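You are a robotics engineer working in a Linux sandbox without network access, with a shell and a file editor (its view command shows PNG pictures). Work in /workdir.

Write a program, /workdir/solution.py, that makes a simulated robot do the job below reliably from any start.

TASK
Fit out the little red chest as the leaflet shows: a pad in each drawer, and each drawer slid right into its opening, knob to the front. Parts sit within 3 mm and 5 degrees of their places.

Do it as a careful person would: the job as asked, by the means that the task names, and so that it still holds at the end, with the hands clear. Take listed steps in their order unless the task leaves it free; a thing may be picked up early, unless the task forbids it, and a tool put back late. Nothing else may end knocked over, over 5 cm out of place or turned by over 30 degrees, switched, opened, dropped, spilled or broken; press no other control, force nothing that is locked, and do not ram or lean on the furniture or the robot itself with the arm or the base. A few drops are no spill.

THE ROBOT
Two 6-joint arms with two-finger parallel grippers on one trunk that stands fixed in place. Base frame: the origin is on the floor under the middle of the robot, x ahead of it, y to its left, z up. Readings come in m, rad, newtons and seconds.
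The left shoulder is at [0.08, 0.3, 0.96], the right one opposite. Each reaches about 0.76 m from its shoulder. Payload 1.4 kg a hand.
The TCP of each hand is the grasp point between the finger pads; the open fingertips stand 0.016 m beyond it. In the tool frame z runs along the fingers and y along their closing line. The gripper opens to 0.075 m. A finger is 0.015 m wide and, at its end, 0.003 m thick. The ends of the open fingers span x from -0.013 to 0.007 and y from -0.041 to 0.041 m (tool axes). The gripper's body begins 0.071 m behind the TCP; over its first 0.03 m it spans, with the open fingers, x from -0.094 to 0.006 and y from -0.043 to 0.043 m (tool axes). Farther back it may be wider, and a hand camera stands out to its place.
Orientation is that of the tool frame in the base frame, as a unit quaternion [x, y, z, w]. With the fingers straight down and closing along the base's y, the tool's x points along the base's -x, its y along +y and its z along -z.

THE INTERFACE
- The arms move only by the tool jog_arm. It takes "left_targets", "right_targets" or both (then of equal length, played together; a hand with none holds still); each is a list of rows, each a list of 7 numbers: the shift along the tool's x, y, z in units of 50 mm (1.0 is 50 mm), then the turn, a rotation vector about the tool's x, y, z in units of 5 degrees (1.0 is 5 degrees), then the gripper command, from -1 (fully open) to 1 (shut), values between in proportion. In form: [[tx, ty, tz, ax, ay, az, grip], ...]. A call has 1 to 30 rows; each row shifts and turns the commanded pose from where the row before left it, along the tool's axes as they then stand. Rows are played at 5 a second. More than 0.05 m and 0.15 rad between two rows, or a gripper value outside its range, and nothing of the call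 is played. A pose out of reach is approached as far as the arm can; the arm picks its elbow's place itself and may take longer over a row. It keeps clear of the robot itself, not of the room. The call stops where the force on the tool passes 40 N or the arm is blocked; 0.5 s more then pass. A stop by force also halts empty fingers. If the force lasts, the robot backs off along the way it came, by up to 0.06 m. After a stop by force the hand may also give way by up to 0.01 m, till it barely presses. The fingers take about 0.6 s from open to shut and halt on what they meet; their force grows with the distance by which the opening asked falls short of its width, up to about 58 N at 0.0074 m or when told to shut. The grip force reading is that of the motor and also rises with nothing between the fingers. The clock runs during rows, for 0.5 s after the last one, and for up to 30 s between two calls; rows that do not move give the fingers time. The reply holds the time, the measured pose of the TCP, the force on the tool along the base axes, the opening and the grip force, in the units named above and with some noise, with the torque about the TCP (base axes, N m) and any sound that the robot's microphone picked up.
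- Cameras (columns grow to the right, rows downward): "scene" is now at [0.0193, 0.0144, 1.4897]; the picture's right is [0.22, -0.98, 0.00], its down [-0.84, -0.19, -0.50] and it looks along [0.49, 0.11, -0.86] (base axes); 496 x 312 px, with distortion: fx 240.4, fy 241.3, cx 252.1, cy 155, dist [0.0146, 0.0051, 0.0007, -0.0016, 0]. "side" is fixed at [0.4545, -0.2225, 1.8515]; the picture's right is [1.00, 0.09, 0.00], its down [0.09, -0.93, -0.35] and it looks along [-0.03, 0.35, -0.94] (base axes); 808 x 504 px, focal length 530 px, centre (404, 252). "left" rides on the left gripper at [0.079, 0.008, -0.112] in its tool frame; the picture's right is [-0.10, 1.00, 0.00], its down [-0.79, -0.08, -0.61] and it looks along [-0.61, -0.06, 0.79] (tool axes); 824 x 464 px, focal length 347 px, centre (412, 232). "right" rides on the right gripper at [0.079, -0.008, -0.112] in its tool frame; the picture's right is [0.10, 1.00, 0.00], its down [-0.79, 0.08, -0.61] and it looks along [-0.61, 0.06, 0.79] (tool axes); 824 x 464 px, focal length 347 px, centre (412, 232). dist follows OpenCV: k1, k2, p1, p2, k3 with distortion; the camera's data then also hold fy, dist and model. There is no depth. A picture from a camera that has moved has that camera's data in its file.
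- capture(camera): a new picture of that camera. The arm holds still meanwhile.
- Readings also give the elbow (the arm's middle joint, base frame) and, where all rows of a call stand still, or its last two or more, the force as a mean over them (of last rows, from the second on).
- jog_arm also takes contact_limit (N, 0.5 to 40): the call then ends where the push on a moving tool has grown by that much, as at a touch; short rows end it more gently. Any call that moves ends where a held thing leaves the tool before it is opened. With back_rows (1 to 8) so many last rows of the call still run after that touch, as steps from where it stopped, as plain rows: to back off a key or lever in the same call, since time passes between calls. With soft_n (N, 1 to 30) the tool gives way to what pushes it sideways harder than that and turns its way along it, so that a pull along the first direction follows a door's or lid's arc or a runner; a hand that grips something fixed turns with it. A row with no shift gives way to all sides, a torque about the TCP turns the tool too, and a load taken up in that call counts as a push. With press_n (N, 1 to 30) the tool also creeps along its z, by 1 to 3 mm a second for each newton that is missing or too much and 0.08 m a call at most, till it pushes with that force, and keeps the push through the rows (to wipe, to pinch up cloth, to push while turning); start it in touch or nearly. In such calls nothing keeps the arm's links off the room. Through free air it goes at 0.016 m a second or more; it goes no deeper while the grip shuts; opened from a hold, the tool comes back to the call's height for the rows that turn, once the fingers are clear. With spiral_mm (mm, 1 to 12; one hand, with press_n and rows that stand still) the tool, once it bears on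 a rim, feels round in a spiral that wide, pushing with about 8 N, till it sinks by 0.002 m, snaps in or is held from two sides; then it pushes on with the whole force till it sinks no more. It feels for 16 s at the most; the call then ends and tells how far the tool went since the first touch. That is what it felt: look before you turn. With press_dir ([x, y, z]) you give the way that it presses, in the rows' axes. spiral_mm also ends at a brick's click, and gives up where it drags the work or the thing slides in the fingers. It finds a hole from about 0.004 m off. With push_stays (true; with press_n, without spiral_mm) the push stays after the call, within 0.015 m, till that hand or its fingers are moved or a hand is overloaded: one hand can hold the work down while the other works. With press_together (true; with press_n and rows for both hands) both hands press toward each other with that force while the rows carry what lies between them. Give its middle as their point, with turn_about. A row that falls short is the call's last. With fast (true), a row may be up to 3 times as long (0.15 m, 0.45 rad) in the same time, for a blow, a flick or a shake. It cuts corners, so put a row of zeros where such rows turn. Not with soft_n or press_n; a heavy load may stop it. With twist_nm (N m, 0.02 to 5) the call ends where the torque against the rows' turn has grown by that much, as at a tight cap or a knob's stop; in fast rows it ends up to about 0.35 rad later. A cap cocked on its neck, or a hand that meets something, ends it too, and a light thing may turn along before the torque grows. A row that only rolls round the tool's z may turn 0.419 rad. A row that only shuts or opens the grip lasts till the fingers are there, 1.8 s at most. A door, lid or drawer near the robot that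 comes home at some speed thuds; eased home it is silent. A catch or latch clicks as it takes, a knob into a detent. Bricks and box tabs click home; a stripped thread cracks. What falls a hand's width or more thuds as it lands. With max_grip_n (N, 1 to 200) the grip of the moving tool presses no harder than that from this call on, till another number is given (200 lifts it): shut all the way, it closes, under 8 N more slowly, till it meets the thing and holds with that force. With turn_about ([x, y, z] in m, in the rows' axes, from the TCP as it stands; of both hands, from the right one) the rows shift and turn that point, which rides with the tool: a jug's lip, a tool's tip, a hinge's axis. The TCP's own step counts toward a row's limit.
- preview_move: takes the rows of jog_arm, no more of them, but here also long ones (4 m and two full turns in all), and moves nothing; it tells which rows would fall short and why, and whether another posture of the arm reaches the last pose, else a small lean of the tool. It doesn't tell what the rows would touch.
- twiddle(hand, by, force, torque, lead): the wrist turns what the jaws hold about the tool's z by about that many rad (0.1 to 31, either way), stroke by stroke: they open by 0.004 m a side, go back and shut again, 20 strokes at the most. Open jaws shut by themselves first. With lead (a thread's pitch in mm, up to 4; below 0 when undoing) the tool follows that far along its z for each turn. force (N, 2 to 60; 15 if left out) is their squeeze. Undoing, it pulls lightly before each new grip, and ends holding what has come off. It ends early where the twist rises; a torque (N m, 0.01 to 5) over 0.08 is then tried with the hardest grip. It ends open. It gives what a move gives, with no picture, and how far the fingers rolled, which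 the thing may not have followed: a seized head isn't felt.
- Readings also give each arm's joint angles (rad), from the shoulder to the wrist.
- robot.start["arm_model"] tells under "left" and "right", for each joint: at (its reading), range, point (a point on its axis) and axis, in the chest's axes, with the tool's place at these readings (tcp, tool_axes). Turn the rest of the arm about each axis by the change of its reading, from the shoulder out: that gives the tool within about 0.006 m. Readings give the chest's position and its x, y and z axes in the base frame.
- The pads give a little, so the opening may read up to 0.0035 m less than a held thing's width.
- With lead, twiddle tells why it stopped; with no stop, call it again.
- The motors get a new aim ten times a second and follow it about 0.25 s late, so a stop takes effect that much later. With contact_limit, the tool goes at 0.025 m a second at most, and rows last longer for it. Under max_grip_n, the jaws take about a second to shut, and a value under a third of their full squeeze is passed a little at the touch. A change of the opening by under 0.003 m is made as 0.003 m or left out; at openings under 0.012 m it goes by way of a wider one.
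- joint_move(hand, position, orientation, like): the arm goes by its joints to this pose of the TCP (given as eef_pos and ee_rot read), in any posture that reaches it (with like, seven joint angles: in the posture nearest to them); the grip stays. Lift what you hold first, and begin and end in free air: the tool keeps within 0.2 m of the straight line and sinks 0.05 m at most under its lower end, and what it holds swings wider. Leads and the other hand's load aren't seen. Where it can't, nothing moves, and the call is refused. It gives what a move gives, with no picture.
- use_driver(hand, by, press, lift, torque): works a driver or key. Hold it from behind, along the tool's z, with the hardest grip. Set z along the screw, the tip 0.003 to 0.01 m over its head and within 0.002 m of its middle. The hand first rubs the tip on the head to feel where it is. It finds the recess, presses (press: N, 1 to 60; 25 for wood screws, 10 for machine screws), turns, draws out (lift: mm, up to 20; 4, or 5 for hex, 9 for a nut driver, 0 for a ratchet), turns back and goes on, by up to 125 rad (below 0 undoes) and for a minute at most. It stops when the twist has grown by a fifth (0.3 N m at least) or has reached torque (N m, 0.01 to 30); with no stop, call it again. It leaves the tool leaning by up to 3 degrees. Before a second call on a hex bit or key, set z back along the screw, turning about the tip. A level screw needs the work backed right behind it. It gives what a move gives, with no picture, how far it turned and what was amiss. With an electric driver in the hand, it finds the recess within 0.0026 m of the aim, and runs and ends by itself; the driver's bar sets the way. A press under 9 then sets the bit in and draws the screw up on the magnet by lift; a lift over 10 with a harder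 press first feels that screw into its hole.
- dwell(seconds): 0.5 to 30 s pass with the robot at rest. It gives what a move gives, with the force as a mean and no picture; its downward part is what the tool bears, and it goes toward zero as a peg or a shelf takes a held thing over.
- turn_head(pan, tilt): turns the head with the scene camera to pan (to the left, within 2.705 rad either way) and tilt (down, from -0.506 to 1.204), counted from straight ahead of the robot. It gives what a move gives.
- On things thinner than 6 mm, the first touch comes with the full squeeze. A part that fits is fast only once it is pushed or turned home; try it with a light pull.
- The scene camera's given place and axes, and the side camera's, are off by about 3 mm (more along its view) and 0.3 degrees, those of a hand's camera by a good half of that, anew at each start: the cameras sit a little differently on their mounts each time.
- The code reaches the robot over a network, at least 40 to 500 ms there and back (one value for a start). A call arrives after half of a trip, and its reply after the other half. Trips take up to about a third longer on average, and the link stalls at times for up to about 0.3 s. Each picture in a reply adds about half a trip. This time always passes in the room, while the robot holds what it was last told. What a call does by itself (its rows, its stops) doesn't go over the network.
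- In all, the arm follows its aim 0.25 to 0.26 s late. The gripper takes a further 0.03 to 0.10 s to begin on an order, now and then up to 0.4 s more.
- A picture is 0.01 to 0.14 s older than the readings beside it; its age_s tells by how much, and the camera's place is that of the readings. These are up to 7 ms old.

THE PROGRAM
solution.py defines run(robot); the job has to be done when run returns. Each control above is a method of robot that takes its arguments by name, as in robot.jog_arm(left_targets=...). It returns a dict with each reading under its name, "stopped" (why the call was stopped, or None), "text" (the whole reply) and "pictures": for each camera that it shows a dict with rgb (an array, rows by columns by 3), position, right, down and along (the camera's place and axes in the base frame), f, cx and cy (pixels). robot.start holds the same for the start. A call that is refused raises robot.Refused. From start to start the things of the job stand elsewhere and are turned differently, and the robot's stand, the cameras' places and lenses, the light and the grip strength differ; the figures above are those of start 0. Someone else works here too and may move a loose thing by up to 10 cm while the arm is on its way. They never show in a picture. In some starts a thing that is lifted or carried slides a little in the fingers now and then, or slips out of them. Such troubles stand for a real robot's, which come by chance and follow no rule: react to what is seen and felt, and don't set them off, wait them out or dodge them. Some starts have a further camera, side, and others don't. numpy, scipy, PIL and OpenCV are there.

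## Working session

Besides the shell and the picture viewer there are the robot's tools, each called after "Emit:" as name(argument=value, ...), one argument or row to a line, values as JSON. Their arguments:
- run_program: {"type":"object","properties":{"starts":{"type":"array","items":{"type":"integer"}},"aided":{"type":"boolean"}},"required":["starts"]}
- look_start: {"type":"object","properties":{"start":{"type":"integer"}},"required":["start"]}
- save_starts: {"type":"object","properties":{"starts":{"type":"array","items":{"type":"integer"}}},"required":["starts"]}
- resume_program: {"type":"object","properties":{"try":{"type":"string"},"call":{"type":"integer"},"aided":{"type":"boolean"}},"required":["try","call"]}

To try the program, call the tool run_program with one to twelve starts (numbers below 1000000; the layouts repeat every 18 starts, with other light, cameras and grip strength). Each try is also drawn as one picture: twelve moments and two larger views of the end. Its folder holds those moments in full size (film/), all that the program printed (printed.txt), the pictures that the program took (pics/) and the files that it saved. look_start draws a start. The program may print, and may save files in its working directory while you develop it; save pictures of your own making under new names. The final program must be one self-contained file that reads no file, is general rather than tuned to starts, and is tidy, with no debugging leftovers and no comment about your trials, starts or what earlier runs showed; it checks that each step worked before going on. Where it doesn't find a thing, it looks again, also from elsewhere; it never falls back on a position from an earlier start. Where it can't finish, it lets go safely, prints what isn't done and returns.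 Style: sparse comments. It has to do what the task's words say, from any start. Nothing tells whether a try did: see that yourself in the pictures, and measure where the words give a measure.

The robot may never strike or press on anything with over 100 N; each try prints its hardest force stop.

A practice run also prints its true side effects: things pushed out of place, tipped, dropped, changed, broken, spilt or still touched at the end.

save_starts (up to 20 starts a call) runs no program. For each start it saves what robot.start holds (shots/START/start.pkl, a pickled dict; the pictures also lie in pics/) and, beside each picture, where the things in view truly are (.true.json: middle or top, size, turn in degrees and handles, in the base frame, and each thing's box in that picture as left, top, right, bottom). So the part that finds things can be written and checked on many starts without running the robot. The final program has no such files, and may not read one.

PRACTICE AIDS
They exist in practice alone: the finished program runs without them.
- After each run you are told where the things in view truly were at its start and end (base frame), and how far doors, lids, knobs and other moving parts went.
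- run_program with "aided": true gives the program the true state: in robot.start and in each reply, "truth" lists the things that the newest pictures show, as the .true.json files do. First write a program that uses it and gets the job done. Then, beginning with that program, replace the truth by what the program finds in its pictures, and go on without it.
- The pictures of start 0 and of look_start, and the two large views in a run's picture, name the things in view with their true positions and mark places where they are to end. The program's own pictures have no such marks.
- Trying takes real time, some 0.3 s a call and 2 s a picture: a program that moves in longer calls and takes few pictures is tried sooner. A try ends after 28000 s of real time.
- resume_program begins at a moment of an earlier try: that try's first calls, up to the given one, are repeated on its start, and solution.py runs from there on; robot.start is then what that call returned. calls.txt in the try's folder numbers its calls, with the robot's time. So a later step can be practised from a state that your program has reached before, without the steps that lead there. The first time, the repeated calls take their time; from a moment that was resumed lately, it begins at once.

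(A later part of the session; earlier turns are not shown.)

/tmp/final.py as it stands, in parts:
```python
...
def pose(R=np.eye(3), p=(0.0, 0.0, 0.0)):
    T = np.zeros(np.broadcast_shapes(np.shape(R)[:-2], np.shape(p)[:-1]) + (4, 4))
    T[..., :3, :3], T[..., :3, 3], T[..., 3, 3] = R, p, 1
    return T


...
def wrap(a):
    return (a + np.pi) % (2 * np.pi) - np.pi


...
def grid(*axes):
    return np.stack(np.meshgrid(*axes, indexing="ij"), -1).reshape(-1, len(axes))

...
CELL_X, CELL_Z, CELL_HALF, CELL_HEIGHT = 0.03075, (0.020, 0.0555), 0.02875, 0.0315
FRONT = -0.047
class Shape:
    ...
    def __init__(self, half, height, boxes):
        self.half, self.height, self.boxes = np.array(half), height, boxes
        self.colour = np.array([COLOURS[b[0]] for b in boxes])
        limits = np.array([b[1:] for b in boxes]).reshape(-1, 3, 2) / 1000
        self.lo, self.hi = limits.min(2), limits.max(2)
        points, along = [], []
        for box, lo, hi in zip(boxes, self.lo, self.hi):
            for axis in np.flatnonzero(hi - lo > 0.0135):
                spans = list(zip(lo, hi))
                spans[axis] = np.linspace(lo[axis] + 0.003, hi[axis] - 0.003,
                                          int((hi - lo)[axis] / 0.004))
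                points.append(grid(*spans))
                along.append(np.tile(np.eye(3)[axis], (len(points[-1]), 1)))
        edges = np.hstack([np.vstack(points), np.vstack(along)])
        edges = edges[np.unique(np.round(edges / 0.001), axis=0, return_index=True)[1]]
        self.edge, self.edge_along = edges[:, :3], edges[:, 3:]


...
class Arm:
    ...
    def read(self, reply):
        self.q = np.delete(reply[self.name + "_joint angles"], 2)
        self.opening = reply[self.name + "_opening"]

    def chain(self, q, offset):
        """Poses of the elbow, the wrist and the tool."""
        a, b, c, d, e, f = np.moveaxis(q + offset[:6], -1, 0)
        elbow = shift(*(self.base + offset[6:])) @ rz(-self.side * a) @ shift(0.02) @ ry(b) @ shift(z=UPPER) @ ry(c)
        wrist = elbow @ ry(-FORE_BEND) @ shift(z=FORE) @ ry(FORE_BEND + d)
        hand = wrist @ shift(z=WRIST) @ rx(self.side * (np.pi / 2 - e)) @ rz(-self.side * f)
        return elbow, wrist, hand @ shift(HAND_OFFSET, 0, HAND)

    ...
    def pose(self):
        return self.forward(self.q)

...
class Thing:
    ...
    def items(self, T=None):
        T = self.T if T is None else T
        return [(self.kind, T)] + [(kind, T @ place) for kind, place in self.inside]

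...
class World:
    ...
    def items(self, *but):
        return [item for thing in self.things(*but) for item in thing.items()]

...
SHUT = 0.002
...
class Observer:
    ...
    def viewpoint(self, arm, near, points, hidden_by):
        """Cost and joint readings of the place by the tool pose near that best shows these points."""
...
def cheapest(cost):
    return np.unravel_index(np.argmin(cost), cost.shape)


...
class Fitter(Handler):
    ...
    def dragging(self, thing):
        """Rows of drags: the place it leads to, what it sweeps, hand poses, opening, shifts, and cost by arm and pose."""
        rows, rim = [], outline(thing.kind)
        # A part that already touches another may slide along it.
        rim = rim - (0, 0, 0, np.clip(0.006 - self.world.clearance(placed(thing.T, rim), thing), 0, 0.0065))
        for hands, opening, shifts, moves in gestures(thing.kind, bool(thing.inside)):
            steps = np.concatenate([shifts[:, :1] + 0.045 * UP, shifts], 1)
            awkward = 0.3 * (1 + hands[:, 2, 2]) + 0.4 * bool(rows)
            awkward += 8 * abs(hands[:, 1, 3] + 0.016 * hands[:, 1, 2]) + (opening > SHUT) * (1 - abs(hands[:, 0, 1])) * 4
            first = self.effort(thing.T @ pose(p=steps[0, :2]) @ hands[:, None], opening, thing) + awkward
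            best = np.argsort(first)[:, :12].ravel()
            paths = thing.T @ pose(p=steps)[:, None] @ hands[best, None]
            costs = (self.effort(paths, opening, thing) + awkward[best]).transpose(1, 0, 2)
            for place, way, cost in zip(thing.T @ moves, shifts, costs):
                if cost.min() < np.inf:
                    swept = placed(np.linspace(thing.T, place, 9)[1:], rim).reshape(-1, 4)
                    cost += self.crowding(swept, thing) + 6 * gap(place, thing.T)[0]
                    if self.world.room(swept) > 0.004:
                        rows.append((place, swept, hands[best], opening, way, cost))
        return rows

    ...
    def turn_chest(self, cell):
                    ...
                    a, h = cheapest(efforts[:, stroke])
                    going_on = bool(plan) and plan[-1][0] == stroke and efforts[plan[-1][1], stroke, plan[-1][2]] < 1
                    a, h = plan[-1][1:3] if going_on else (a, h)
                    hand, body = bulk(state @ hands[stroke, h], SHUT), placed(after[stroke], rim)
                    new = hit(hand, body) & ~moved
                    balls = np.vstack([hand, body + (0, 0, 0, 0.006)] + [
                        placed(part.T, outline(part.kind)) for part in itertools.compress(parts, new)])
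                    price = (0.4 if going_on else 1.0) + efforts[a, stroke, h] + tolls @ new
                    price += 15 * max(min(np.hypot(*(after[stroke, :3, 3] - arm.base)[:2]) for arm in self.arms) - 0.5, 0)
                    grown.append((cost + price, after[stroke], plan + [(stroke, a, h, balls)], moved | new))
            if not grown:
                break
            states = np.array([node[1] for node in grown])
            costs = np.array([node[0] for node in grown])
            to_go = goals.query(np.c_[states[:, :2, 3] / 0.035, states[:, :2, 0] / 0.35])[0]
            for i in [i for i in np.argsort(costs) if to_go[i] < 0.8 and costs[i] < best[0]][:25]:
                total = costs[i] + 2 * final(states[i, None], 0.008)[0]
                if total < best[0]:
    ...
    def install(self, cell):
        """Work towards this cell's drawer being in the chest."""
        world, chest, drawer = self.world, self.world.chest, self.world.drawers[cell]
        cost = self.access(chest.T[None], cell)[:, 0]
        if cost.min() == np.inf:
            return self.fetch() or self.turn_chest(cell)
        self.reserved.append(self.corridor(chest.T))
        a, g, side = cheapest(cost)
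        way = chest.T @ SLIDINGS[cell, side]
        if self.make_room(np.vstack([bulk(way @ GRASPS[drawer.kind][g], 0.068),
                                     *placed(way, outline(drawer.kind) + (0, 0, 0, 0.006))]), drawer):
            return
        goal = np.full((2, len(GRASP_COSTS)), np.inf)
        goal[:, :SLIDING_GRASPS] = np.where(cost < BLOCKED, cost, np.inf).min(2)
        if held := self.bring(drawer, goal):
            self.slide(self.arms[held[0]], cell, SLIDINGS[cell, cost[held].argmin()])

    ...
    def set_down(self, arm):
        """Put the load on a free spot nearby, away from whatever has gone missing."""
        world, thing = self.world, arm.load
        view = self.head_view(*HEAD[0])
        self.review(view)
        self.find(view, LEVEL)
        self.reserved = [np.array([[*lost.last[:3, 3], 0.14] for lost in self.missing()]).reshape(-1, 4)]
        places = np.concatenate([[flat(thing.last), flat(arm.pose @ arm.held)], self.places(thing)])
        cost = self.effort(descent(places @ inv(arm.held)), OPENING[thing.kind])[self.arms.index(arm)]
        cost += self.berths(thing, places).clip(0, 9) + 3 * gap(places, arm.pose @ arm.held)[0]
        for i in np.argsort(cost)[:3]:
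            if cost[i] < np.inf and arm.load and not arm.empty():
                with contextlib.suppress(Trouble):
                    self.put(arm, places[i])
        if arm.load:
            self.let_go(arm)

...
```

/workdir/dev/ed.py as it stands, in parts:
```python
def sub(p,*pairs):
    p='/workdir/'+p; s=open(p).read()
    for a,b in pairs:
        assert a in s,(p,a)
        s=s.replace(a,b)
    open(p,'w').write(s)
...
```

```bash
cd /workdir; cat src/g_observer.py
```

```text
# ---------------------------------------------------------------- getting about and looking

HEAD = ((0.0, 1.05), (0.55, 1.0), (-0.55, 1.0), (0.0, 0.8))
STANDS = grid(np.arange(-0.04, 0.13, 0.02), (0, -0.04, 0.04, -0.08, 0.08), (0.02, 0.04, 0.06, 0.09, 0.13),
              (0, -0.25, 0.25, -0.5))
SWAYS = np.vstack([grid((0, 0.04, -0.04, 0.08, -0.08, 0.14, -0.14), [0], [0]),
                   grid(np.linspace(-0.21, 0.21, 15), np.linspace(-0.09, 0.09, 7), np.linspace(-0.06, 0.06, 5))])
SWAYS = SWAYS @ np.sin(np.outer((1, 2, 3), np.linspace(0, np.pi, 9)))
MOUTHS = np.vstack([apply(home(cell), grid((-0.012, 0, 0.012), [-0.045], (0.012, 0.02))) for cell in range(4)])
CROSS = np.vstack([grid([0], [FRONT], np.linspace(0.025, 0.08, 8)), grid(np.linspace(-0.05, 0.05, 12), [FRONT], [0.0535])])


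class Observer:
    """Keeps the map of the table, and moves the hands through it."""

    def __init__(self, robot):
        self.robot, self.world = robot, World()
        self.arms, self.busy = [Arm(robot, name) for name in SIDE], None
        self.front_known, self.overview = False, None
        self.random, self.setbacks, self.stuck = np.random.default_rng(0), 0, 0

    def whim(self, shape):
        """Small random costs, so that what has failed isn't tried the same way again."""
        return self.random.uniform(0, 0.12 * min(self.setbacks, 4), shape)

    def space(self, arm, q):
        """Clearance of the arm and its load at each row of joint readings."""
        balls = arm.balls(q, arm.opening)
        if arm.load:
            balls = np.concatenate([balls, placed(arm.forward(q) @ arm.held, outline(arm.load.kind))], -2)
        return np.minimum(self.world.clearance(balls), self.world.headroom(balls))

    def routes(self, arm, goal):
        """Rows of joint readings that lead to the goal: up, across with some sway, and down."""
        ends = arm.forward(np.array([arm.q, goal]))
        chord = (ends[1] - ends[0])[:3, 3] + 0.02 * np.cross(UP, ends[0, :3, 3] - arm.base)
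        aside = np.cross(UP, chord) / np.linalg.norm(chord[:2])
        sways, routes = pose(p=SWAYS[..., None] * aside), []
        if arm.load:
            places = sways @ arm.forward(np.linspace(arm.q, goal, 9)) @ arm.held
            places = np.concatenate([np.linspace(places[:, i], places[:, i + 1], 3, axis=1) for i in range(8)], 1)
            toll = 3 + 10 * self.world.overhang(arm.load.kind, places[:, 1:])
            cost = (gap(places[:, :-1], places[:, 1:])[0] * toll).sum(1)
            sways = sways[np.union1d(np.argsort(cost)[:8], np.arange(7))]
        for height in TABLE + np.array([0.0, 0.06, 0.08, 0.11, 0.14, 0.19, 0.26, 0.34]):
            first, last = arm.nearest(raised(ends, np.maximum(height - ends[:, 2, 3], 0)))
            poses = arm.forward(np.linspace(first, last, 9))
            poses[:, 2, 3] = np.linspace(poses[0, 2, 3], poses[-1, 2, 3], 9)
            routes += [[arm.q, first, *arm.nearest(sway @ poses)[1:-1], last, goal]
                       for sway in (sways if arm.load else sways[:7])]
        return np.array(routes)

    def travel(self, arm, goal):
        """Take the arm to these joint readings by a clear way, with its load kept low and over the bare table."""
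        if self.busy not in (None, arm):
            self.park(self.busy)
        self.busy = arm
        routes = self.routes(arm, goal)
        q = np.concatenate([np.linspace(routes[:, i], routes[:, i + 1], 5, axis=1) for i in range(10)], 1)
        space, poses = np.array([self.space(arm, row) for row in q]), arm.forward(q)
        way, angle = gap(poses[:, :-1], poses[:, 1:])
        wanted = np.minimum(*[space[0, i] + 0.15 * gap(poses, poses[0, i])[0] for i in (0, -1)]).clip(0, 0.028)
        toll = 1 + (np.maximum(wanted - space, 0) / 0.003) ** 2
        if arm.load:
            toll += 20 * (poses[..., 2, 3] - TABLE) + 10 * self.world.overhang(arm.load.kind, poses @ arm.held)
        cost = ((way + 0.05 * angle) * toll[:, 1:]).sum(1)
        cost[space.min(1) < min(0.006, space[0, 0] - 0.002, space[0, -1] - 0.002)] = np.inf
        if cost.min() == np.inf:
            raise Trouble(f"no clear way for the {arm.name} arm")
        for corners in np.split(routes[cost.argmin(), 1:], (1, -1)):
            if abs(corners[-1] - arm.q).max() > 0.02:
                arm.follow(corners, STEADY if arm.load else FAST)

    def park(self, arm):
        self.travel(arm, PARK)
        arm.park()
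        self.busy = None

    def head_view(self, pan, tilt):
        self.robot.turn_head(pan=pan, tilt=tilt)
        picture = self.robot.capture(camera="scene")["pictures"]["scene"]
        return View(picture, camera_pose(picture), [BEAM] + (self.busy.solids() if self.busy else []), (0.45, 0))

    def in_view(self, view, thing):
        """The share of the thing's top that the picture can show."""
        shape = SHAPES[thing.kind]
        points = apply(thing.T, grid(*np.linspace(-shape.half, shape.half, 5).T, [shape.height]))
        clear = cast(view.origin, points - view.origin, self.world.items(thing))[0] > 1
        return np.mean(clear * view.sample(view.open, view.project(points)))

    def review(self, view):
        """Take off the map what the head should see but doesn't."""
        gone, earlier = [], None if self.stuck % 3 == 2 else self.overview
        for thing in self.world.things():
            if self.in_view(view, thing) > 0.7 and not askew(thing.T) and not undisturbed(view, earlier, thing):
                T, support, _ = fit(view, thing, flat(thing.T), self.world.items(thing), LEVEL)
                score = rate(view, thing.kind, np.array([[*T[:2, 3], yaw_of(T)]]), view.open)[0]
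                if support + score < 1.1 or apart(T, thing.T, 0.006, 0.07):
                    gone.append(thing)
        for thing in gone:
            thing.lose()

    def missing(self):
        loads = [arm.load for arm in self.arms]
        return [thing for thing in [self.world.chest] + self.world.parts if thing.T is None and thing not in loads]

    def locate(self, view, thing, visible, others, spread):
        """The thing's pose, if the picture shows it standing on the table."""
        world, spots, found = self.world, self.world.spots(thing), None
        if spread is ROUGH:
            spots = spots[np.linalg.norm(spots - view.origin[:2], axis=1) < 0.3]
        best = {"black": 1.4, "cream": 1.15}.get(thing.kind, 0.85) - 0.08 * min(self.stuck, 4)
        for score, start in search(view, thing.kind, spots, visible, 5):
            T, support, _ = fit(view, thing, start if thing.last is None else facing(start, thing.last), others, spread)
            if world.ground is not None and world.footing(thing.kind, flat(T)[None])[0] == 0:
                score -= 0.4
            sure = spread is LEVEL or min(support, overlap(view, thing.items(T) + others)) > 0.4
            if sure and score + support > best and support > 0.3 * (thing.kind == "cream"):
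                best, found = score + support, T
        return found

    def find(self, view, spread):
        """Look in this picture for all that is missing from the map."""
        world = self.world
        for thing in self.missing():
            solids = [corners(other.kind, other.T) for other in world.things()]
            if world.leaflet is not None and thing is not world.chest:
                solids.append(corners("leaflet", world.leaflet))
            T = self.locate(view, thing, view.open * view.beside(solids), world.items(), spread)
            if T is not None:
                thing.T = flat(T)
                if thing is world.chest and thing.last is not None and gap(T, thing.last)[1] > 0.9:
                    self.front_known = False
                if thing.kind in DRAWERS and knob_lead(view, thing, thing.T, world.items(thing)) < -0.05:
                    thing.T = turned(thing.T)

    def find_fallen(self, view, thing):
        """Look in this picture from the hand for a part that may have come down on another, or in its drawer."""
        world = self.world
        twins = [corners(*item) for item in world.items() if item[0] == thing.kind]
        thing.T = locate_fallen(view, thing, view.open * view.beside(twins), world.items())
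        for drawer, kind in zip(world.drawers, PADS):
            if kind == thing.kind and drawer.T is not None and not drawer.inside:
                middle = apply(inv(drawer.T) @ (thing.last if thing.T is None else thing.T), (0, 0, 0.011))[0]
                if np.all(abs(middle) < ((0.06, 0.08, 1) if thing.T is None else (0.02, 0.03, 0.037))):
                    if (place := lodging(view, drawer, kind, world.items(drawer, thing))) is not None:
                        drawer.inside = [(kind, place)]
                        return world.parts.remove(thing)

    def seek(self, thing):
        """Look with a hand where the head can't see well: where the thing was, behind the chest, near and far."""
        world = self.world
        spots = [T[:2, 3] * share for T, share in ((thing.last, 1), (world.chest.T, 1.15)) if T is not None]
        for spot in spots + list(grid((0.24, 0.55), (0.2, -0.2))):
            if thing not in self.missing():
                break
            points = grid(*np.linspace(spot - 0.06, spot + 0.06, 5).T, [TABLE + 0.02])
            _, q, arm = self.vantage(np.r_[spot, TABLE + 0.1], np.linspace(-2, 2, 7), points, world.items())
            if q is not None:
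                self.travel(arm, q)
                view = arm.look()
                if thing in world.parts and thing.last is not None and spot is spots[0]:
                    self.find_fallen(view, thing)
                self.find(view, ROUGH)

    def glimpse(self, view, thing):
        """The place on the bare table where the picture shows the most of the thing's colour."""
        known = view.beside([corners(*item, 0.008) for item in self.world.items()])
        shown = cv2.blur(view.likeness(PROBES[thing.kind][0][0]) * view.open * known, (15, 15))
        spots = GROUND[self.world.ground.ravel() > 0.025]
        shown = view.sample(shown, view.project(np.c_[spots, np.full(len(spots), TABLE + 0.02)]))
        return on_table(*spots[shown.argmax()], 0.0)

    def survey(self):
        """Bring the map up to date, looking from elsewhere for what the head doesn't show at once."""
        world = self.world
        for angles in HEAD:
            view = self.head_view(*angles)
            if world.leaflet is None:
                spots = grid(np.arange(0.4, 1.0, 0.025), np.arange(-0.6, 0.6, 0.025))
                found = search(view, "leaflet", spots, view.open, 2)
                world.leaflet = found[0][1] if found and found[0][0] > 0.45 else None
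            if angles == HEAD[0]:
                self.review(view)
                overview = view
            self.find(view, LEVEL)
            if not self.missing():
                break
        if world.ground is None:
            self.review(overview)
            if world.things():
                world.map_ground(overview)
                self.find(overview, LEVEL)
        for thing in self.missing():
            self.seek(thing)
            if thing in self.missing() and world.ground is not None:
                thing.last = self.glimpse(overview, thing)
        self.overview = overview
        for thing in world.things():
            thing.sighted = thing.T
        if self.missing():
            raise NoWay("can't find these parts: " + ", ".join(thing.kind for thing in self.missing()))
        if world.ground is None:
            world.map_ground(overview)
        for thing in world.things():
            world.claim(thing)

    def viewpoint(self, arm, near, points, hidden_by):
        """Cost and joint readings of the place by the tool pose near that best shows these points."""
        back, aside, up, lean = STANDS.T
        steps = apply(rz(np.arctan2(-near[0, 1], near[1, 1])), np.c_[-back, aside, up])
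        poses = pose(p=steps) @ near @ ry(-lean)
        q, slack = arm.joints(poses)
        window, clear = arm.window(round(arm.opening, 2))
        local = apply(inv(poses), points)
        shown = 1.5 * window.sample(clear, window.project(local))
        sight = (poses @ arm.mount)[:, :3, 3] - points.mean(0)
        distance = np.linalg.norm(sight, axis=1)
        cost = 1.5 * distance + (1 + min(self.setbacks, 3)) * np.maximum(0.55 - sight[:, 2] / distance, 0)
        cost += 1.2 * gap(poses, near)[0] + abs(lean) / 4 + self.whim(cost.shape)
        if arm.load:
            cost += 0.12 * self.world.overhang(arm.load.kind, poses @ arm.held) + up
        best = np.argsort(cost - shown.mean(1) + 9 * (slack < 0.04))[:150]
        best = best[(slack[best] > 0.04) & (self.space(arm, q[best]) > 0.014)][:60]
        for i in best:
            eye = (poses[i] @ arm.mount)[:3, 3]
            cost[i] -= np.mean(shown[i] * (cast(eye, points - eye, hidden_by + arm.carried(poses[i]))[0] > 0.99))
        return min(((cost[i], q[i]) for i in best), key=lambda option: option[0], default=(np.inf, None))

    def vantage(self, spot, yaws, points, hidden_by):
        """Cost, joint readings and arm of the best look at the points round a spot, along one of the yaws."""
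        nears = pose(p=spot) @ rz(yaws) @ shift(-0.06) @ tool(0, 0.3)
        return min(((*self.viewpoint(arm, near, points, hidden_by), arm) for arm in self.arms for near in nears),
                   key=lambda option: option[0])

    def measure(self, arm, view, thing):
        """Set the thing's pose, and the arm's offsets, by this picture from the hand."""
        others = self.world.items(thing) + arm.carried(arm.pose)
        twins = [corners(*item) for item in others if item[0] == thing.kind]
        spots = thing.T[:2, 3] + grid(*[np.linspace(-0.11, 0.11, 23)] * 2)
        found = search(view, thing.kind, spots, view.open * view.beside(twins), 2)
        starts = [thing.T] + [facing(T, thing.T) for _, T in found]
        starts += [pose(thing.T[:3, :3], T[:3, 3]) for T in starts[1:2] if gap(T, thing.T)[1] > 0.15]
        fits = [fit(view, thing, T, others, ROUGH) for T in starts]
        T, support, scatter = max(fits, key=lambda f: f[1] - min(2 * gap(f[0], thing.T)[0], 0.08))
        if support < 0.65:
            T, support, scatter = refit(view, thing, T, others, NEAR, ROUGH)
        expected = not apart(T, thing.T, 0.02, 0.15) and overlap(view, thing.items(T) + others) > 0.25
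        if support < (0.28 if expected else 0.45):
            thing.lose()
            if thing in self.world.parts:
                self.find_fallen(view, thing)
            raise Trouble(f"the {thing.kind} part isn't where it was")
        mapped, thing.T = thing.T, arm.learn(T, flat(thing.T), scatter)
        thing.sighted = thing.T
        view.move(arm.pose @ arm.mount)
        if apart(mapped, thing.T, 0.02, 0.25):
            raise Trouble(f"the {thing.kind} part has moved")

    def inspect(self, arm, thing, near):
        """Measure a thing with the hand close to where it is going to work on it."""
        points = apply(thing.T, SHAPES[thing.kind].edge[::9])
        cost, q = self.viewpoint(arm, near, points, self.world.items(thing))
        if q is None:
            raise Trouble(f"the {arm.name} hand can't get a look at the {thing.kind} part")
        self.travel(arm, q)
        view = arm.look()
        self.measure(arm, view, thing)
        return view

    def find_front(self):
        """Look at one of the chest's long faces from close by, to tell its front from its back."""
        chest, options = self.world.chest, []
        for T in (chest.T, turned(chest.T)):
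            yaws = yaw_of(T) + np.pi / 2 + np.array((0, 0.6, -0.6, 1.0, -1.0))
            points = apply(T, np.vstack([MOUTHS + (0, 0.008, 0), SHAPES["chest"].edge[::40]]))
            hidden_by = [("chest", T)] + self.world.items(chest)
            options.append((*self.vantage(apply(T, (0, FRONT, 0.05))[0], yaws, points, hidden_by), T))
        cost, q, arm, T = min(options, key=lambda option: option[0])
        if q is None:
            raise Trouble("no hand can get a look at the chest")
        self.travel(arm, q)
        view, chest.T = arm.look(), turned(T)
        self.measure(arm, view, chest)
        pixels = [view.project(apply(turned(chest.T), points)) for points in (MOUTHS, CROSS)]
        mouths, cross = (np.log(view.sample(view.rgb, p)[view.sample(view.open, p) > 0.99] + 0.03) for p in pixels)
        if min(len(mouths), len(cross)) < 8:
            raise Trouble("too little of the chest's face is in view")
        contrast = np.median(abs(mouths - np.median(cross, 0)).max(1))
        note('    contrast', contrast, len(mouths), len(cross))
        if contrast > 0.5:
            chest.T = turned(chest.T)
            self.measure(arm, view, chest)
        self.front_known = True
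```

```bash
cd /workdir; cat src/h_handler.py; sed -n 1,12p src/c_view.py; grep -n "wrist" src/d_arm.py; cat dev/lib.py; cat dev/ed.py
```

```text
# ---------------------------------------------------------------- handling

class Handler(Observer):
    """The single actions. Each measures first, checks what it did, and raises Trouble if that is amiss."""

    def reach(self, arm, T):
        q, slack = arm.joints(T)
        if slack < 0:
            raise Trouble(f"out of the {arm.name} arm's reach")
        self.travel(arm, q)

    def holding(self, arm):
        least, most = (0.024, 0.05) if arm.load.kind in PADS else (0.051, 0.059)
        return least < arm.opening < most

    def regard(self, arm, view):
        """Find the load between the fingers anew, as it may have slid."""
        load, others = arm.load.squeezed(arm.opening), self.world.items()
        fits = [refit(view, load, arm.pose @ arm.held, others, GRIPPED, SLIPPED)]
        if fits[0][1] < 0.33:
            fits += [fit(view, load, arm.pose @ ry(swing) @ arm.held, others, SLIPPED) for swing in (0.2, -0.2)]
        T, support, _ = max(fits, key=lambda f: f[1] * len(edge_matches(view, load.items(f[0]) + others, 3)[0]))
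        if support < 0.28 or not self.holding(arm):
            raise Trouble(f"the {arm.load.kind} part isn't held as it should be")
        arm.held = inv(arm.pose) @ T

    def release(self, arm, T):
        """Open the fingers; their load is then taken to be at T."""
        thing, arm.load = arm.load, None
        arm.grip(OPENING[thing.kind] - 0.004)
        thing.T = T

    def withdraw(self, arm, height=0.04):
        arm.follow([arm.nearest(raised(arm.pose, height))], SLOW)

    def pick(self, arm, thing, grasp):
        arm.grip(OPENING[thing.kind])
        view = self.inspect(arm, thing, thing.T @ grasp)
        if thing.kind in DRAWERS and knob_lead(view, thing, thing.T, self.world.items(thing)) < -0.12:
            thing.T = turned(thing.T)
            raise Trouble(f"the {thing.kind} drawer's knob is at its other end")
        if thing.inside and thing.tamped < 4:
            self.check_pad(view, thing)
        above, at = descent(thing.T @ grasp)
        if self.world.clearance(placed(at, hand_balls(arm.opening)), thing) < 0.001:
            raise Trouble(f"no room for the fingers at the {thing.kind} part")
        self.reach(arm, above)
        arm.settle(above, 0.003)
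        arm.line([at], SLOW)
        if gap(arm.pose, at)[0] > 0.009:
            arm.snags.append(at)
            raise Trouble(f"the fingers met something at the {thing.kind} part")
        arm.settle(at, 0.002)
        held = inv(arm.pose) @ thing.T
        arm.grip(0.0)
        arm.load, arm.held = thing, held
        thing.lose()
        if not self.holding(arm):
            self.release(arm, thing.last)
            self.withdraw(arm)
            raise Trouble(f"the fingers missed the {thing.kind} part")
        arm.line([above], SLOW)
        self.regard(arm, view := arm.look())
        if thing.kind in DRAWERS and knob_lead(view, thing, arm.pose @ arm.held, self.world.items()) < -0.12:
            arm.held, thing.last = turned(arm.held), turned(thing.last)
            raise Trouble(f"the {thing.kind} drawer is held by the wrong end")

    def put(self, arm, place):
        self.reach(arm, raised(place, 0.03) @ inv(arm.held))
        with contextlib.suppress(Trouble):
            self.regard(arm, arm.look())
        if arm.opening < SHUT:
            raise Trouble(f"the {arm.load.kind} part has slipped out")
        arm.line([raised(place, 0.008) @ inv(arm.held)], SLOW)
        arm.line([raised(place, -0.001) @ inv(arm.held)], CREEP, False)
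        self.release(arm, flat(arm.pose @ arm.held))
        self.withdraw(arm)

    def let_go(self, arm):
        """Lower the load where it is, for want of a way to a better place."""
        thing, T = arm.load, arm.pose @ arm.held
        with contextlib.suppress(Trouble):
            arm.follow([arm.nearest(raised(arm.pose, TABLE - corners(thing.kind, T)[:, 2].min()))], CREEP, False)
        self.release(arm, flat(T))
        thing.lose()
        self.withdraw(arm)

    def drag(self, arm, thing, hand, opening, shifts, place):
        """Move a part over the table with the fingertips."""
        arm.grip(opening)
        self.inspect(arm, thing, thing.T @ hand)
        stroke = pose(p=shifts @ flat(thing.T)[:3, :3].T) @ thing.T @ hand
        self.reach(arm, raised(stroke[0], 0.045))
        arm.settle(raised(stroke[0], 0.04), 0.003)
        arm.line([raised(stroke[0], 0.01)], SLOW)
        arm.snags.append(stroke[0])
        # Fingertips that bear on a drawer's floor dig in when they are led away from the shoulder.
        outward = np.diff(np.linalg.norm(stroke[[0, -1], :3, 3] - arm.base, axis=1))[0] > 0.01
        sink = 0.003 if thing.kind in PADS or outward else 0.008
        try:
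            if thing.kind in PADS:
                arm.settle(stroke[0], 0.002)
            else:
                arm.line([raised(stroke[0], -sink)], CREEP, False)
            arm.grip(0.0 if opening > SHUT else SHUT)
            if opening > SHUT and arm.opening < 0.015:
                raise Trouble(f"the fingers missed the {thing.kind} pad")
            thing.T = place
            arm.line(raised(stroke[1:], -sink), 2 * CREEP, False)
        finally:
            arm.grip(opening)
        back = (stroke[0] - stroke[-1])[:3, 3]
        arm.line([pose(p=0.015 * UP + 0.005 * back / np.linalg.norm(back)) @ arm.pose], CREEP, False)
        self.withdraw(arm)

    def topple(self, arm, part, hand):
        """Tip a part that lies on its side back onto its bottom."""
        arm.grip(SHUT)
        way, landing = toppling(part.kind, part.T)
        above, beside, beyond = way @ hand
        self.reach(arm, above)
        arm.line([beside], SLOW)
        part.T, part.last = None, landing
        arm.line([beyond], 2 * CREEP, False)
        self.withdraw(arm)

    def push(self, arm, stroke, style, count):
        """Push the chest at one spot, the fingers following that spot as it turns."""
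        chest, hand, lag = self.world.chest, PUSH_HANDS[stroke, style], 0.014 if HOOKED[style] else 0.004
        arm.grip(SHUT)
        yaw = np.arctan2(*(chest.T[:3, 3] - arm.base)[1::-1])
        self.inspect(arm, chest, pose(p=chest.T[:3, 3]) @ rz(yaw) @ shift(-0.09, 0, 0.07) @ tool(0, 0.3))
        states = chest.T @ pushed(PUSH_TWISTS[stroke], np.linspace(0, count, 4 * count + 1))
        frames = states @ PUSH_FRAMES[stroke]
        self.reach(arm, frames[0] @ shift(-0.016) @ hand)
        arm.line([frames[0] @ shift(-0.002) @ hand], SLOW)
        chest.T = states[len(states) // 2]
        arm.line(frames @ shift(lag) @ hand, 2 * CREEP, False)
        chest.T = states[-1]
        arm.line([frames[-1] @ shift(-0.018) @ hand], SLOW)

    def fill(self, arm, drawer, filling):
        """Set the held pad into the drawer, and see that it lies on the drawer's floor."""
        pad = arm.load
        self.regard(arm, self.inspect(arm, drawer, drawer.T @ filling[0] @ inv(arm.held)))
        self.reach(arm, drawer.T @ filling[0] @ inv(arm.held))
        self.regard(arm, arm.look())
        path = drawer.T @ filling @ inv(arm.held)
        arm.settle(path[0], 0.002)
        arm.line(path[1:2], SLOW)
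        arm.settle(path[1], 0.002)
        arm.line(path[2:], CREEP, False)
        self.release(arm, None)
        for _ in range(4):
            if arm.opening < 0.056:
                arm.grip(0.04)
                arm.line([raised(arm.pose, 0.005)], CREEP, False)
                arm.grip(0.062)
        self.withdraw(arm)
        drawer.inside = [(pad.kind, SEATED)]
        self.world.parts.remove(pad)
        self.check_pad(self.inspect(arm, drawer, path[-1]), drawer)

    def check_pad(self, view, drawer):
        kind = drawer.inside[0][0]
        place = lodging(view, drawer, kind, self.world.items(drawer))
        drawer.inside = [] if place is None else [(kind, place)]
        if place is None:
            self.world.parts.append(Thing(kind, last=drawer.T))
        if not drawer.seated():
            raise Trouble(f"the {drawer.kind} drawer's pad isn't seated")

    def tamp(self, arm, drawer, hand):
        """Stroke a pad that is caught on the rim into its drawer, and press it down."""
        arm.grip(SHUT)
        near = drawer.T @ shift(z=0.05) @ hand
        self.inspect(arm, drawer, near)
        above, *stroke = drawer.T @ tamping(drawer.inside[0][1]) @ hand
        self.reach(arm, above)
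        arm.line(stroke, CREEP, False)
        drawer.tamped += 1
        self.withdraw(arm)
        self.check_pad(self.inspect(arm, drawer, near), drawer)

    def sight(self, arm):
        """Measure the chest and the load in one picture; returns the load's pose in the chest's frame."""
        view, chest = arm.look(), self.world.chest
        T, support, _ = refit(view, chest, chest.T, arm.carried(arm.pose), NEAR, ROUGH)
        if support < 0.22:
            raise Trouble("the chest isn't where it was")
        chest.T = T
        self.regard(arm, view)
        return inv(T) @ arm.pose @ arm.held

    def guide(self, arm, stage):
        """Lead the held drawer through these poses in the chest's frame; returns how far its back is off."""
        arm.line(self.world.chest.T @ stage @ inv(arm.held), CREEP, False)
        return ((self.sight(arm) - stage[-1]) @ (0, 0.045, 0, 1))[:3]

    def slide(self, arm, cell, sliding):
        """Slide the held drawer half way into its cell."""
        world, chest = self.world, self.world.chest
        self.regard(arm, self.inspect(arm, chest, chest.T @ sliding[0] @ inv(arm.held)))
        self.reach(arm, chest.T @ sliding[0] @ inv(arm.held))
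        try:
            self.sight(arm)
            arm.line(chest.T @ sliding[1:2] @ inv(arm.held), CREEP, False)
            arm.settle(chest.T @ sliding[1] @ inv(arm.held))
            self.sight(arm)
            miss = self.guide(arm, sliding[2:-1])
            note('    miss', np.round(miss * 1000, 1))
            if np.linalg.norm(miss) > 0.008:
                self.front_known = cell > 0
                raise Trouble(f"the {arm.load.kind} drawer missed its opening")
            to_go = (sliding[-1] - sliding[-2])[1, 3] - miss[1]
            for _ in range(4):
                if to_go > 0.007 and np.hypot(miss[0], miss[2]) < 0.008:
                    step = min(to_go + 0.002, 0.025)
                    miss = self.guide(arm, sliding[-1:] @ shift(y=step - to_go))
                    to_go -= step + miss[1]
                    note('    miss', np.round(miss * 1000, 1), 'to go %.0f' % (1000 * to_go))
            if to_go > 0.02 or np.hypot(miss[0], miss[2]) > 0.006:
                raise Trouble(f"the {arm.load.kind} drawer jams in its opening")
        except Trouble:
            depth = (inv(sliding[0]) @ inv(chest.T) @ arm.pose @ arm.held)[1, 3]
            arm.line([pose(p=-depth * chest.T[:3, 1]) @ arm.pose], 2 * CREEP, False)
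            raise
        self.release(arm, None)
        world.set_in(cell, (home(cell) - sliding[-1])[1, 3] + to_go)
        arm.line([raised(arm.pose, 0.012), pose(p=0.03 * UP - 0.02 * chest.T[:3, 1]) @ arm.pose], SLOW)

    def gauge(self, arm, near):
        """Measure how far the drawers in the chest stand out."""
        world, chest = self.world, self.world.chest
        view = self.inspect(arm, chest, near)
        for i, drawer in enumerate(world.drawers[:len(world.out)]):
            others = [item for item in chest.items() if item[0] not in (drawer.kind, *PADS)]
            T, support, _ = fit(view, drawer, chest.T @ home(i) @ shift(y=-world.out[i]), others, DRAWN)
            if support > 0.3:
                world.set_in(i, -(inv(chest.T @ home(i)) @ T)[1, 3])
            elif world.out[i] > 0.02 and i == len(world.out) - 1:
                T = self.locate(view, drawer, view.open, others, ROUGH)
                if T is not None and not askew(T):
                    world.take_out(flat(T))
                    raise Trouble(f"the {drawer.kind} drawer has fallen out of its opening")

    def poke(self, arm, cell, style):
        """Push a drawer home by its knob."""
        world, chest = self.world, self.world.chest
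        arm.grip(SHUT)
        self.gauge(arm, chest.T @ poking(cell, world.out[cell])[style, 0])
        start, end = chest.T @ poking(cell, world.out[cell])[style]
        self.reach(arm, start)
        arm.settle(start)
        arm.line([end], 1.5 * CREEP, False)
        world.set_in(cell, min(world.out[cell] / 2, 0.002))
        world.drawers[cell].poked += 1
        arm.line([pose(p=-0.025 * chest.T[:3, 1]) @ end], SLOW)
        self.gauge(arm, arm.pose)

# ---------------------------------------------------------------- pictures

# One finger, with y counted outward from its inner face, and the gripper's body (tool frame).
FINGER = np.array([[3, 0, 16], [-9, 0, 16], [3, 2, 16], [-9, 2, 16], [-23, 0, 1], [-54, 0, -43],
                   [-60, 0, -67], [3, 25, -50], [3, 26, -67], [4, 0, -67], [-50, 25, -60]]) / 1000
BODY = grid((-0.094, 0.004), (-0.045, 0.045), (-0.0605, -0.1))
BEAM = grid((-0.05, 0.157), (-0.412, 0.412), (0.8, 0.89))


class View:
    """A picture with its colours taken relative to the table's grey."""
75:        """Poses of the elbow, the wrist and the tool."""
78:        wrist = elbow @ ry(-FORE_BEND) @ shift(z=FORE) @ ry(FORE_BEND + d)
79:        hand = wrist @ shift(z=WRIST) @ rx(self.side * (np.pi / 2 - e)) @ rz(-self.side * f)
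80:        return elbow, wrist, hand @ shift(HAND_OFFSET, 0, HAND)
113:        elbow, wrist, _ = (T[:3, 3] for T in self.chain(self.q, self.offset))
115:        links = [np.vstack([a + 0.06 * cube, b + 0.06 * cube]) for a, b in ((self.base, elbow), (elbow, wrist))]
121:        elbow, wrist, hand = self.chain(q, self.offset)
import glob,pickle,os,sys,time
_src=''.join(open(f).read() for f in sorted(glob.glob('/workdir/src/[a-z]_*.py')))
_fn=f'/tmp/_all{os.getuid()}.py'
try:
    if not os.path.exists(_fn) or open(_fn).read()!=_src: open(_fn,'w').write(_src)
except OSError: pass
exec(compile(_src,_fn,'exec'))
np.set_printoptions(precision=2,suppress=True,linewidth=180)
cam_pose=camera_pose
def tcp(r,h): return pose(Rotation.from_quat(r[h+'_ee_rot']).as_matrix(),r[h+'_eef_pos'])
def own(T,opening):
    return [apply(T,BODY)]+[apply(T,(FINGER+(0,opening/2,0))*(1,s,1)) for s in (1,-1)]
def truth_pose(t):
    T=on_table(*t['centre'][:2],np.radians(t['yaw']))
    return T@shift(y=0.0075) if t['name']=='card drawer' else T@shift(y=-0.0965) if t['name']=='leaflet' else T
def vec(T):
    v=to_vector(T); return ' '.join('%.1f'%x for x in v[:3]*1000)+' / '+' '.join('%.1f'%x for x in np.degrees(v[3:]))
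def draw(view,items,k=1,gamma=0.7):
    im=(np.clip(view.rgb*0.5,0,1)**gamma*255).astype(np.uint8)[...,::-1].copy()
    im=cv2.resize(im,None,fx=k,fy=k,interpolation=cv2.INTER_CUBIC)
    for kind,T in items:
        P=apply(T,SHAPES[kind].edge); P=P[cast(view.origin,P-view.origin,items)[0]>0.998]; U=view.project(P); U=U[view.sample(view.open,U)>.5]
        for u in U: cv2.circle(im,tuple(np.round((u+.5)*k-.5).astype(int).clip(-9999,9999).tolist()),1 if k>2 else 0,(0,255,0),-1)
    return im
def note(*a): pass
def load_fit(path):
    """view and record of a fit saved by the harness"""
    d=pickle.load(open(path,'rb')); folder=os.path.dirname(path); n=int(os.path.basename(path)[1:5])
    import json
    f=min(glob.glob(f'{folder}/pics/*_{d["arm"]}.json'),key=lambda j:(abs(np.array(json.load(open(j))['position'])-d['pic']['position']).sum().round(4),abs(int(os.path.basename(j).split('_')[0])-n*1.1)))[:-4]+'png'
    pic=dict(d['pic'],rgb=cv2.imread(f)[...,::-1]); T=d['T']@inv(d['mount'])
    view=View(pic,d['T'],own(T,d['opening']),T[:2,3]); d['tool']=T
    return view,d
def sub(p,*pairs):
    p='/workdir/'+p; s=open(p).read()
    for a,b in pairs:
        assert a in s,(p,a)
        s=s.replace(a,b)
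    open(p,'w').write(s)
def between(p,start,end,new):
    p='/workdir/'+p; s=open(p).read(); a=s.index(start); b=s.index(end,a) if end else len(s)
    open(p,'w').write(s[:a]+new+s[b:])
```

```bash
cd /workdir; sed -n 116,132p src/d_arm.py; sed -n 1,4p src/d_arm.py | cat -A | head -5; sed -n 1,4p src/f_motions.py | cat -A | head -5; tail -3 src/f_motions.py | cat -A | cut -c1-100; grep -n "CELL_HEIGHT\|wrap(" -r dev/harness.py dev/t_fuzz.py src
```

```text
        links.append((balls[:, None, :3] + (balls[:, None, 3:] + 0.008) * cube).reshape(-1, 3))
        return links + [corners(*item, 0.008) for item in self.carried(self.pose)]

    def balls(self, q, opening):
        """Balls (x, y, z, radius) that fill the hand and the forearm."""
        elbow, wrist, hand = self.chain(q, self.offset)
        forearm = grid([0], [0], (0.13, 0.19, FORE), [0.036])
        return np.concatenate([placed(hand, hand_balls(opening)), placed(elbow @ ry(-FORE_BEND), forearm)], -2)

    def friction(self, q, heading):
        """How far the command has to lead each joint to move it that way."""
        reach = UPPER * np.sin(q[1]) + FORE * np.sin(q[1] + q[2] - FORE_BEND)
        band = np.array([0.0035, 0.002 + 0.024 * max(reach, 0.2), 0.0065, 0.004, 0.0045, 0.004])
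        return heading * band + np.where(heading > 0, *self.trim)

    def play(self, aims, moving=True):
        """Send the arm after these joint aims, one a row."""
$
$
# ---------------------------------------------------------------- arms$
$
$
$
# ---------------------------------------------------------------- the hand's paths round the things$
$
        found.append((frame @ push_hands(0.009, 0.022), SHUT, shifts, moves[:, -1]))$
    return found$
$
dev/harness.py:137:            p=apply(inv(C),t['centre'])[0]; d=t['name']=='card drawer'; a=wrap(np.radians(t['yaw'])-yaw_of(C)); a=abs(np.degrees(a if d else wrap(2*a)/2))
src/b_shapes.py:15:CELL_X, CELL_Z, CELL_HALF, CELL_HEIGHT = 0.03075, (0.020, 0.0555), 0.02875, 0.0315
src/a_geometry.py:94:def wrap(a):
```

```bash
cd /workdir; cp -r src src_bak036; cd dev; cat > /tmp/e.py <<'E'
from ed import *
sub('src/a_geometry.py',('''def wrap(a):
    return (a + np.pi) % (2 * np.pi) - np.pi


''',''))
sub('dev/lib.py',('cam_pose=camera_pose\n','cam_pose=camera_pose\ndef wrap(a): return (a+np.pi)%(2*np.pi)-np.pi\n'))
sub('src/b_shapes.py',('CELL_X, CELL_Z, CELL_HALF, CELL_HEIGHT = 0.03075, (0.020, 0.0555), 0.02875, 0.0315','CELL_X, CELL_Z, CELL_HALF = 0.03075, (0.020, 0.0555), 0.02875'),
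 ('for box, lo, hi in zip(boxes, self.lo, self.hi):','for lo, hi in zip(self.lo, self.hi):'))
sub('src/d_arm.py',('''        elbow, wrist, hand = self.chain(q, self.offset)
        forearm''','''        elbow, _, hand = self.chain(q, self.offset)
        forearm'''))
sub('src/g_observer.py',('CROSS = np.vstack([grid([0], [FRONT], np.linspace(0.025, 0.08, 8)), grid(np.linspace(-0.05, 0.05, 12), [FRONT], [0.0535])])',
'''CROSS = np.vstack([grid([0], [FRONT], np.linspace(0.025, 0.08, 8)),
                   grid(np.linspace(-0.05, 0.05, 12), [FRONT], [0.0535])])'''),
 ('        cost, q = self.viewpoint(arm, near, points, self.world.items(thing))','        _, q = self.viewpoint(arm, near, points, self.world.items(thing))'),
 ('        cost, q, arm, T = min(options','        _, q, arm, T = min(options'))
sub('src/i_fitter.py',('"""Rows of drags: the place it leads to, what it sweeps, hand poses, opening, shifts, and cost by arm and pose."""','"""Possible drags, each as: end place, swept balls, hand poses, opening, shifts, cost by arm and pose."""'),
 ('''            awkward += 8 * abs(hands[:, 1, 3] + 0.016 * hands[:, 1, 2]) + (opening > SHUT) * (1 - abs(hands[:, 0, 1])) * 4
''','''            awkward += 8 * abs(hands[:, 1, 3] + 0.016 * hands[:, 1, 2])
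            awkward += 4 * (opening > SHUT) * (1 - abs(hands[:, 0, 1]))
'''),
 ('''                    price += 15 * max(min(np.hypot(*(after[stroke, :3, 3] - arm.base)[:2]) for arm in self.arms) - 0.5, 0)
''','''                    stretch = min(np.hypot(*(after[stroke, :3, 3] - arm.base)[:2]) for arm in self.arms)
                    price += 15 * max(stretch - 0.5, 0)
'''),
 ('world, chest, drawer = self.world, self.world.chest, self.world.drawers[cell]\n        cost = self.access','chest, drawer = self.world.chest, self.world.drawers[cell]\n        cost = self.access'),
 ('        a, g, side = cheapest(cost)','        _, g, side = cheapest(cost)'),
 ('''        world, thing = self.world, arm.load
        view = self.head_view''','''        thing, view = arm.load, self.head_view'''))
import glob
for f in sorted(glob.glob('/workdir/src/[a-z]_*.py')):
    s=open(f).read().strip('\n')+'\n'
    open(f,'w').write(s if 'a_geometry' in f else '\n\n'+s)
E
python - < /tmp/e.py; bash build.sh; grep -n -A3 "def set_down" /tmp/final.py; grep -n "note\|print(" /tmp/final.py; grep -n "#" /tmp/final.py | grep -v -- "-----"
```

```text
once numpy 12
once run 2181
once __missing__ 181
2186 lines
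2116:    def set_down(self, arm):
2117-        """Put the load on a free spot nearby, away from whatever has gone missing."""
2118-        thing, view = arm.load, self.head_view(*HEAD[0])
2119-        self.review(view)
2159:                print("Looking again:", trouble)
2169:                print("Couldn't free the hands:", trouble)
2185:    print(f"Not done: {undone}" if undone else "Each drawer has its pad and is home")
110:# Colours of top and side faces, relative to the grey of the table top.
118:# The leaflet's order: lower left, lower right, upper left, upper right.
222:# One finger, with y counted outward from its inner face, and the gripper's body (tool frame).
244:        # A camera's black level tints the darkest tones by a few counts.
248:        # Overexposure clips red first, which would turn cream greenish.
532:        # Brass is more orange than the yellow drawer.
1597:        # Fingertips that bear on a drawer's floor dig in when they are led away from the shoulder.
1836:        # A part that already touches another may slide along it.
```

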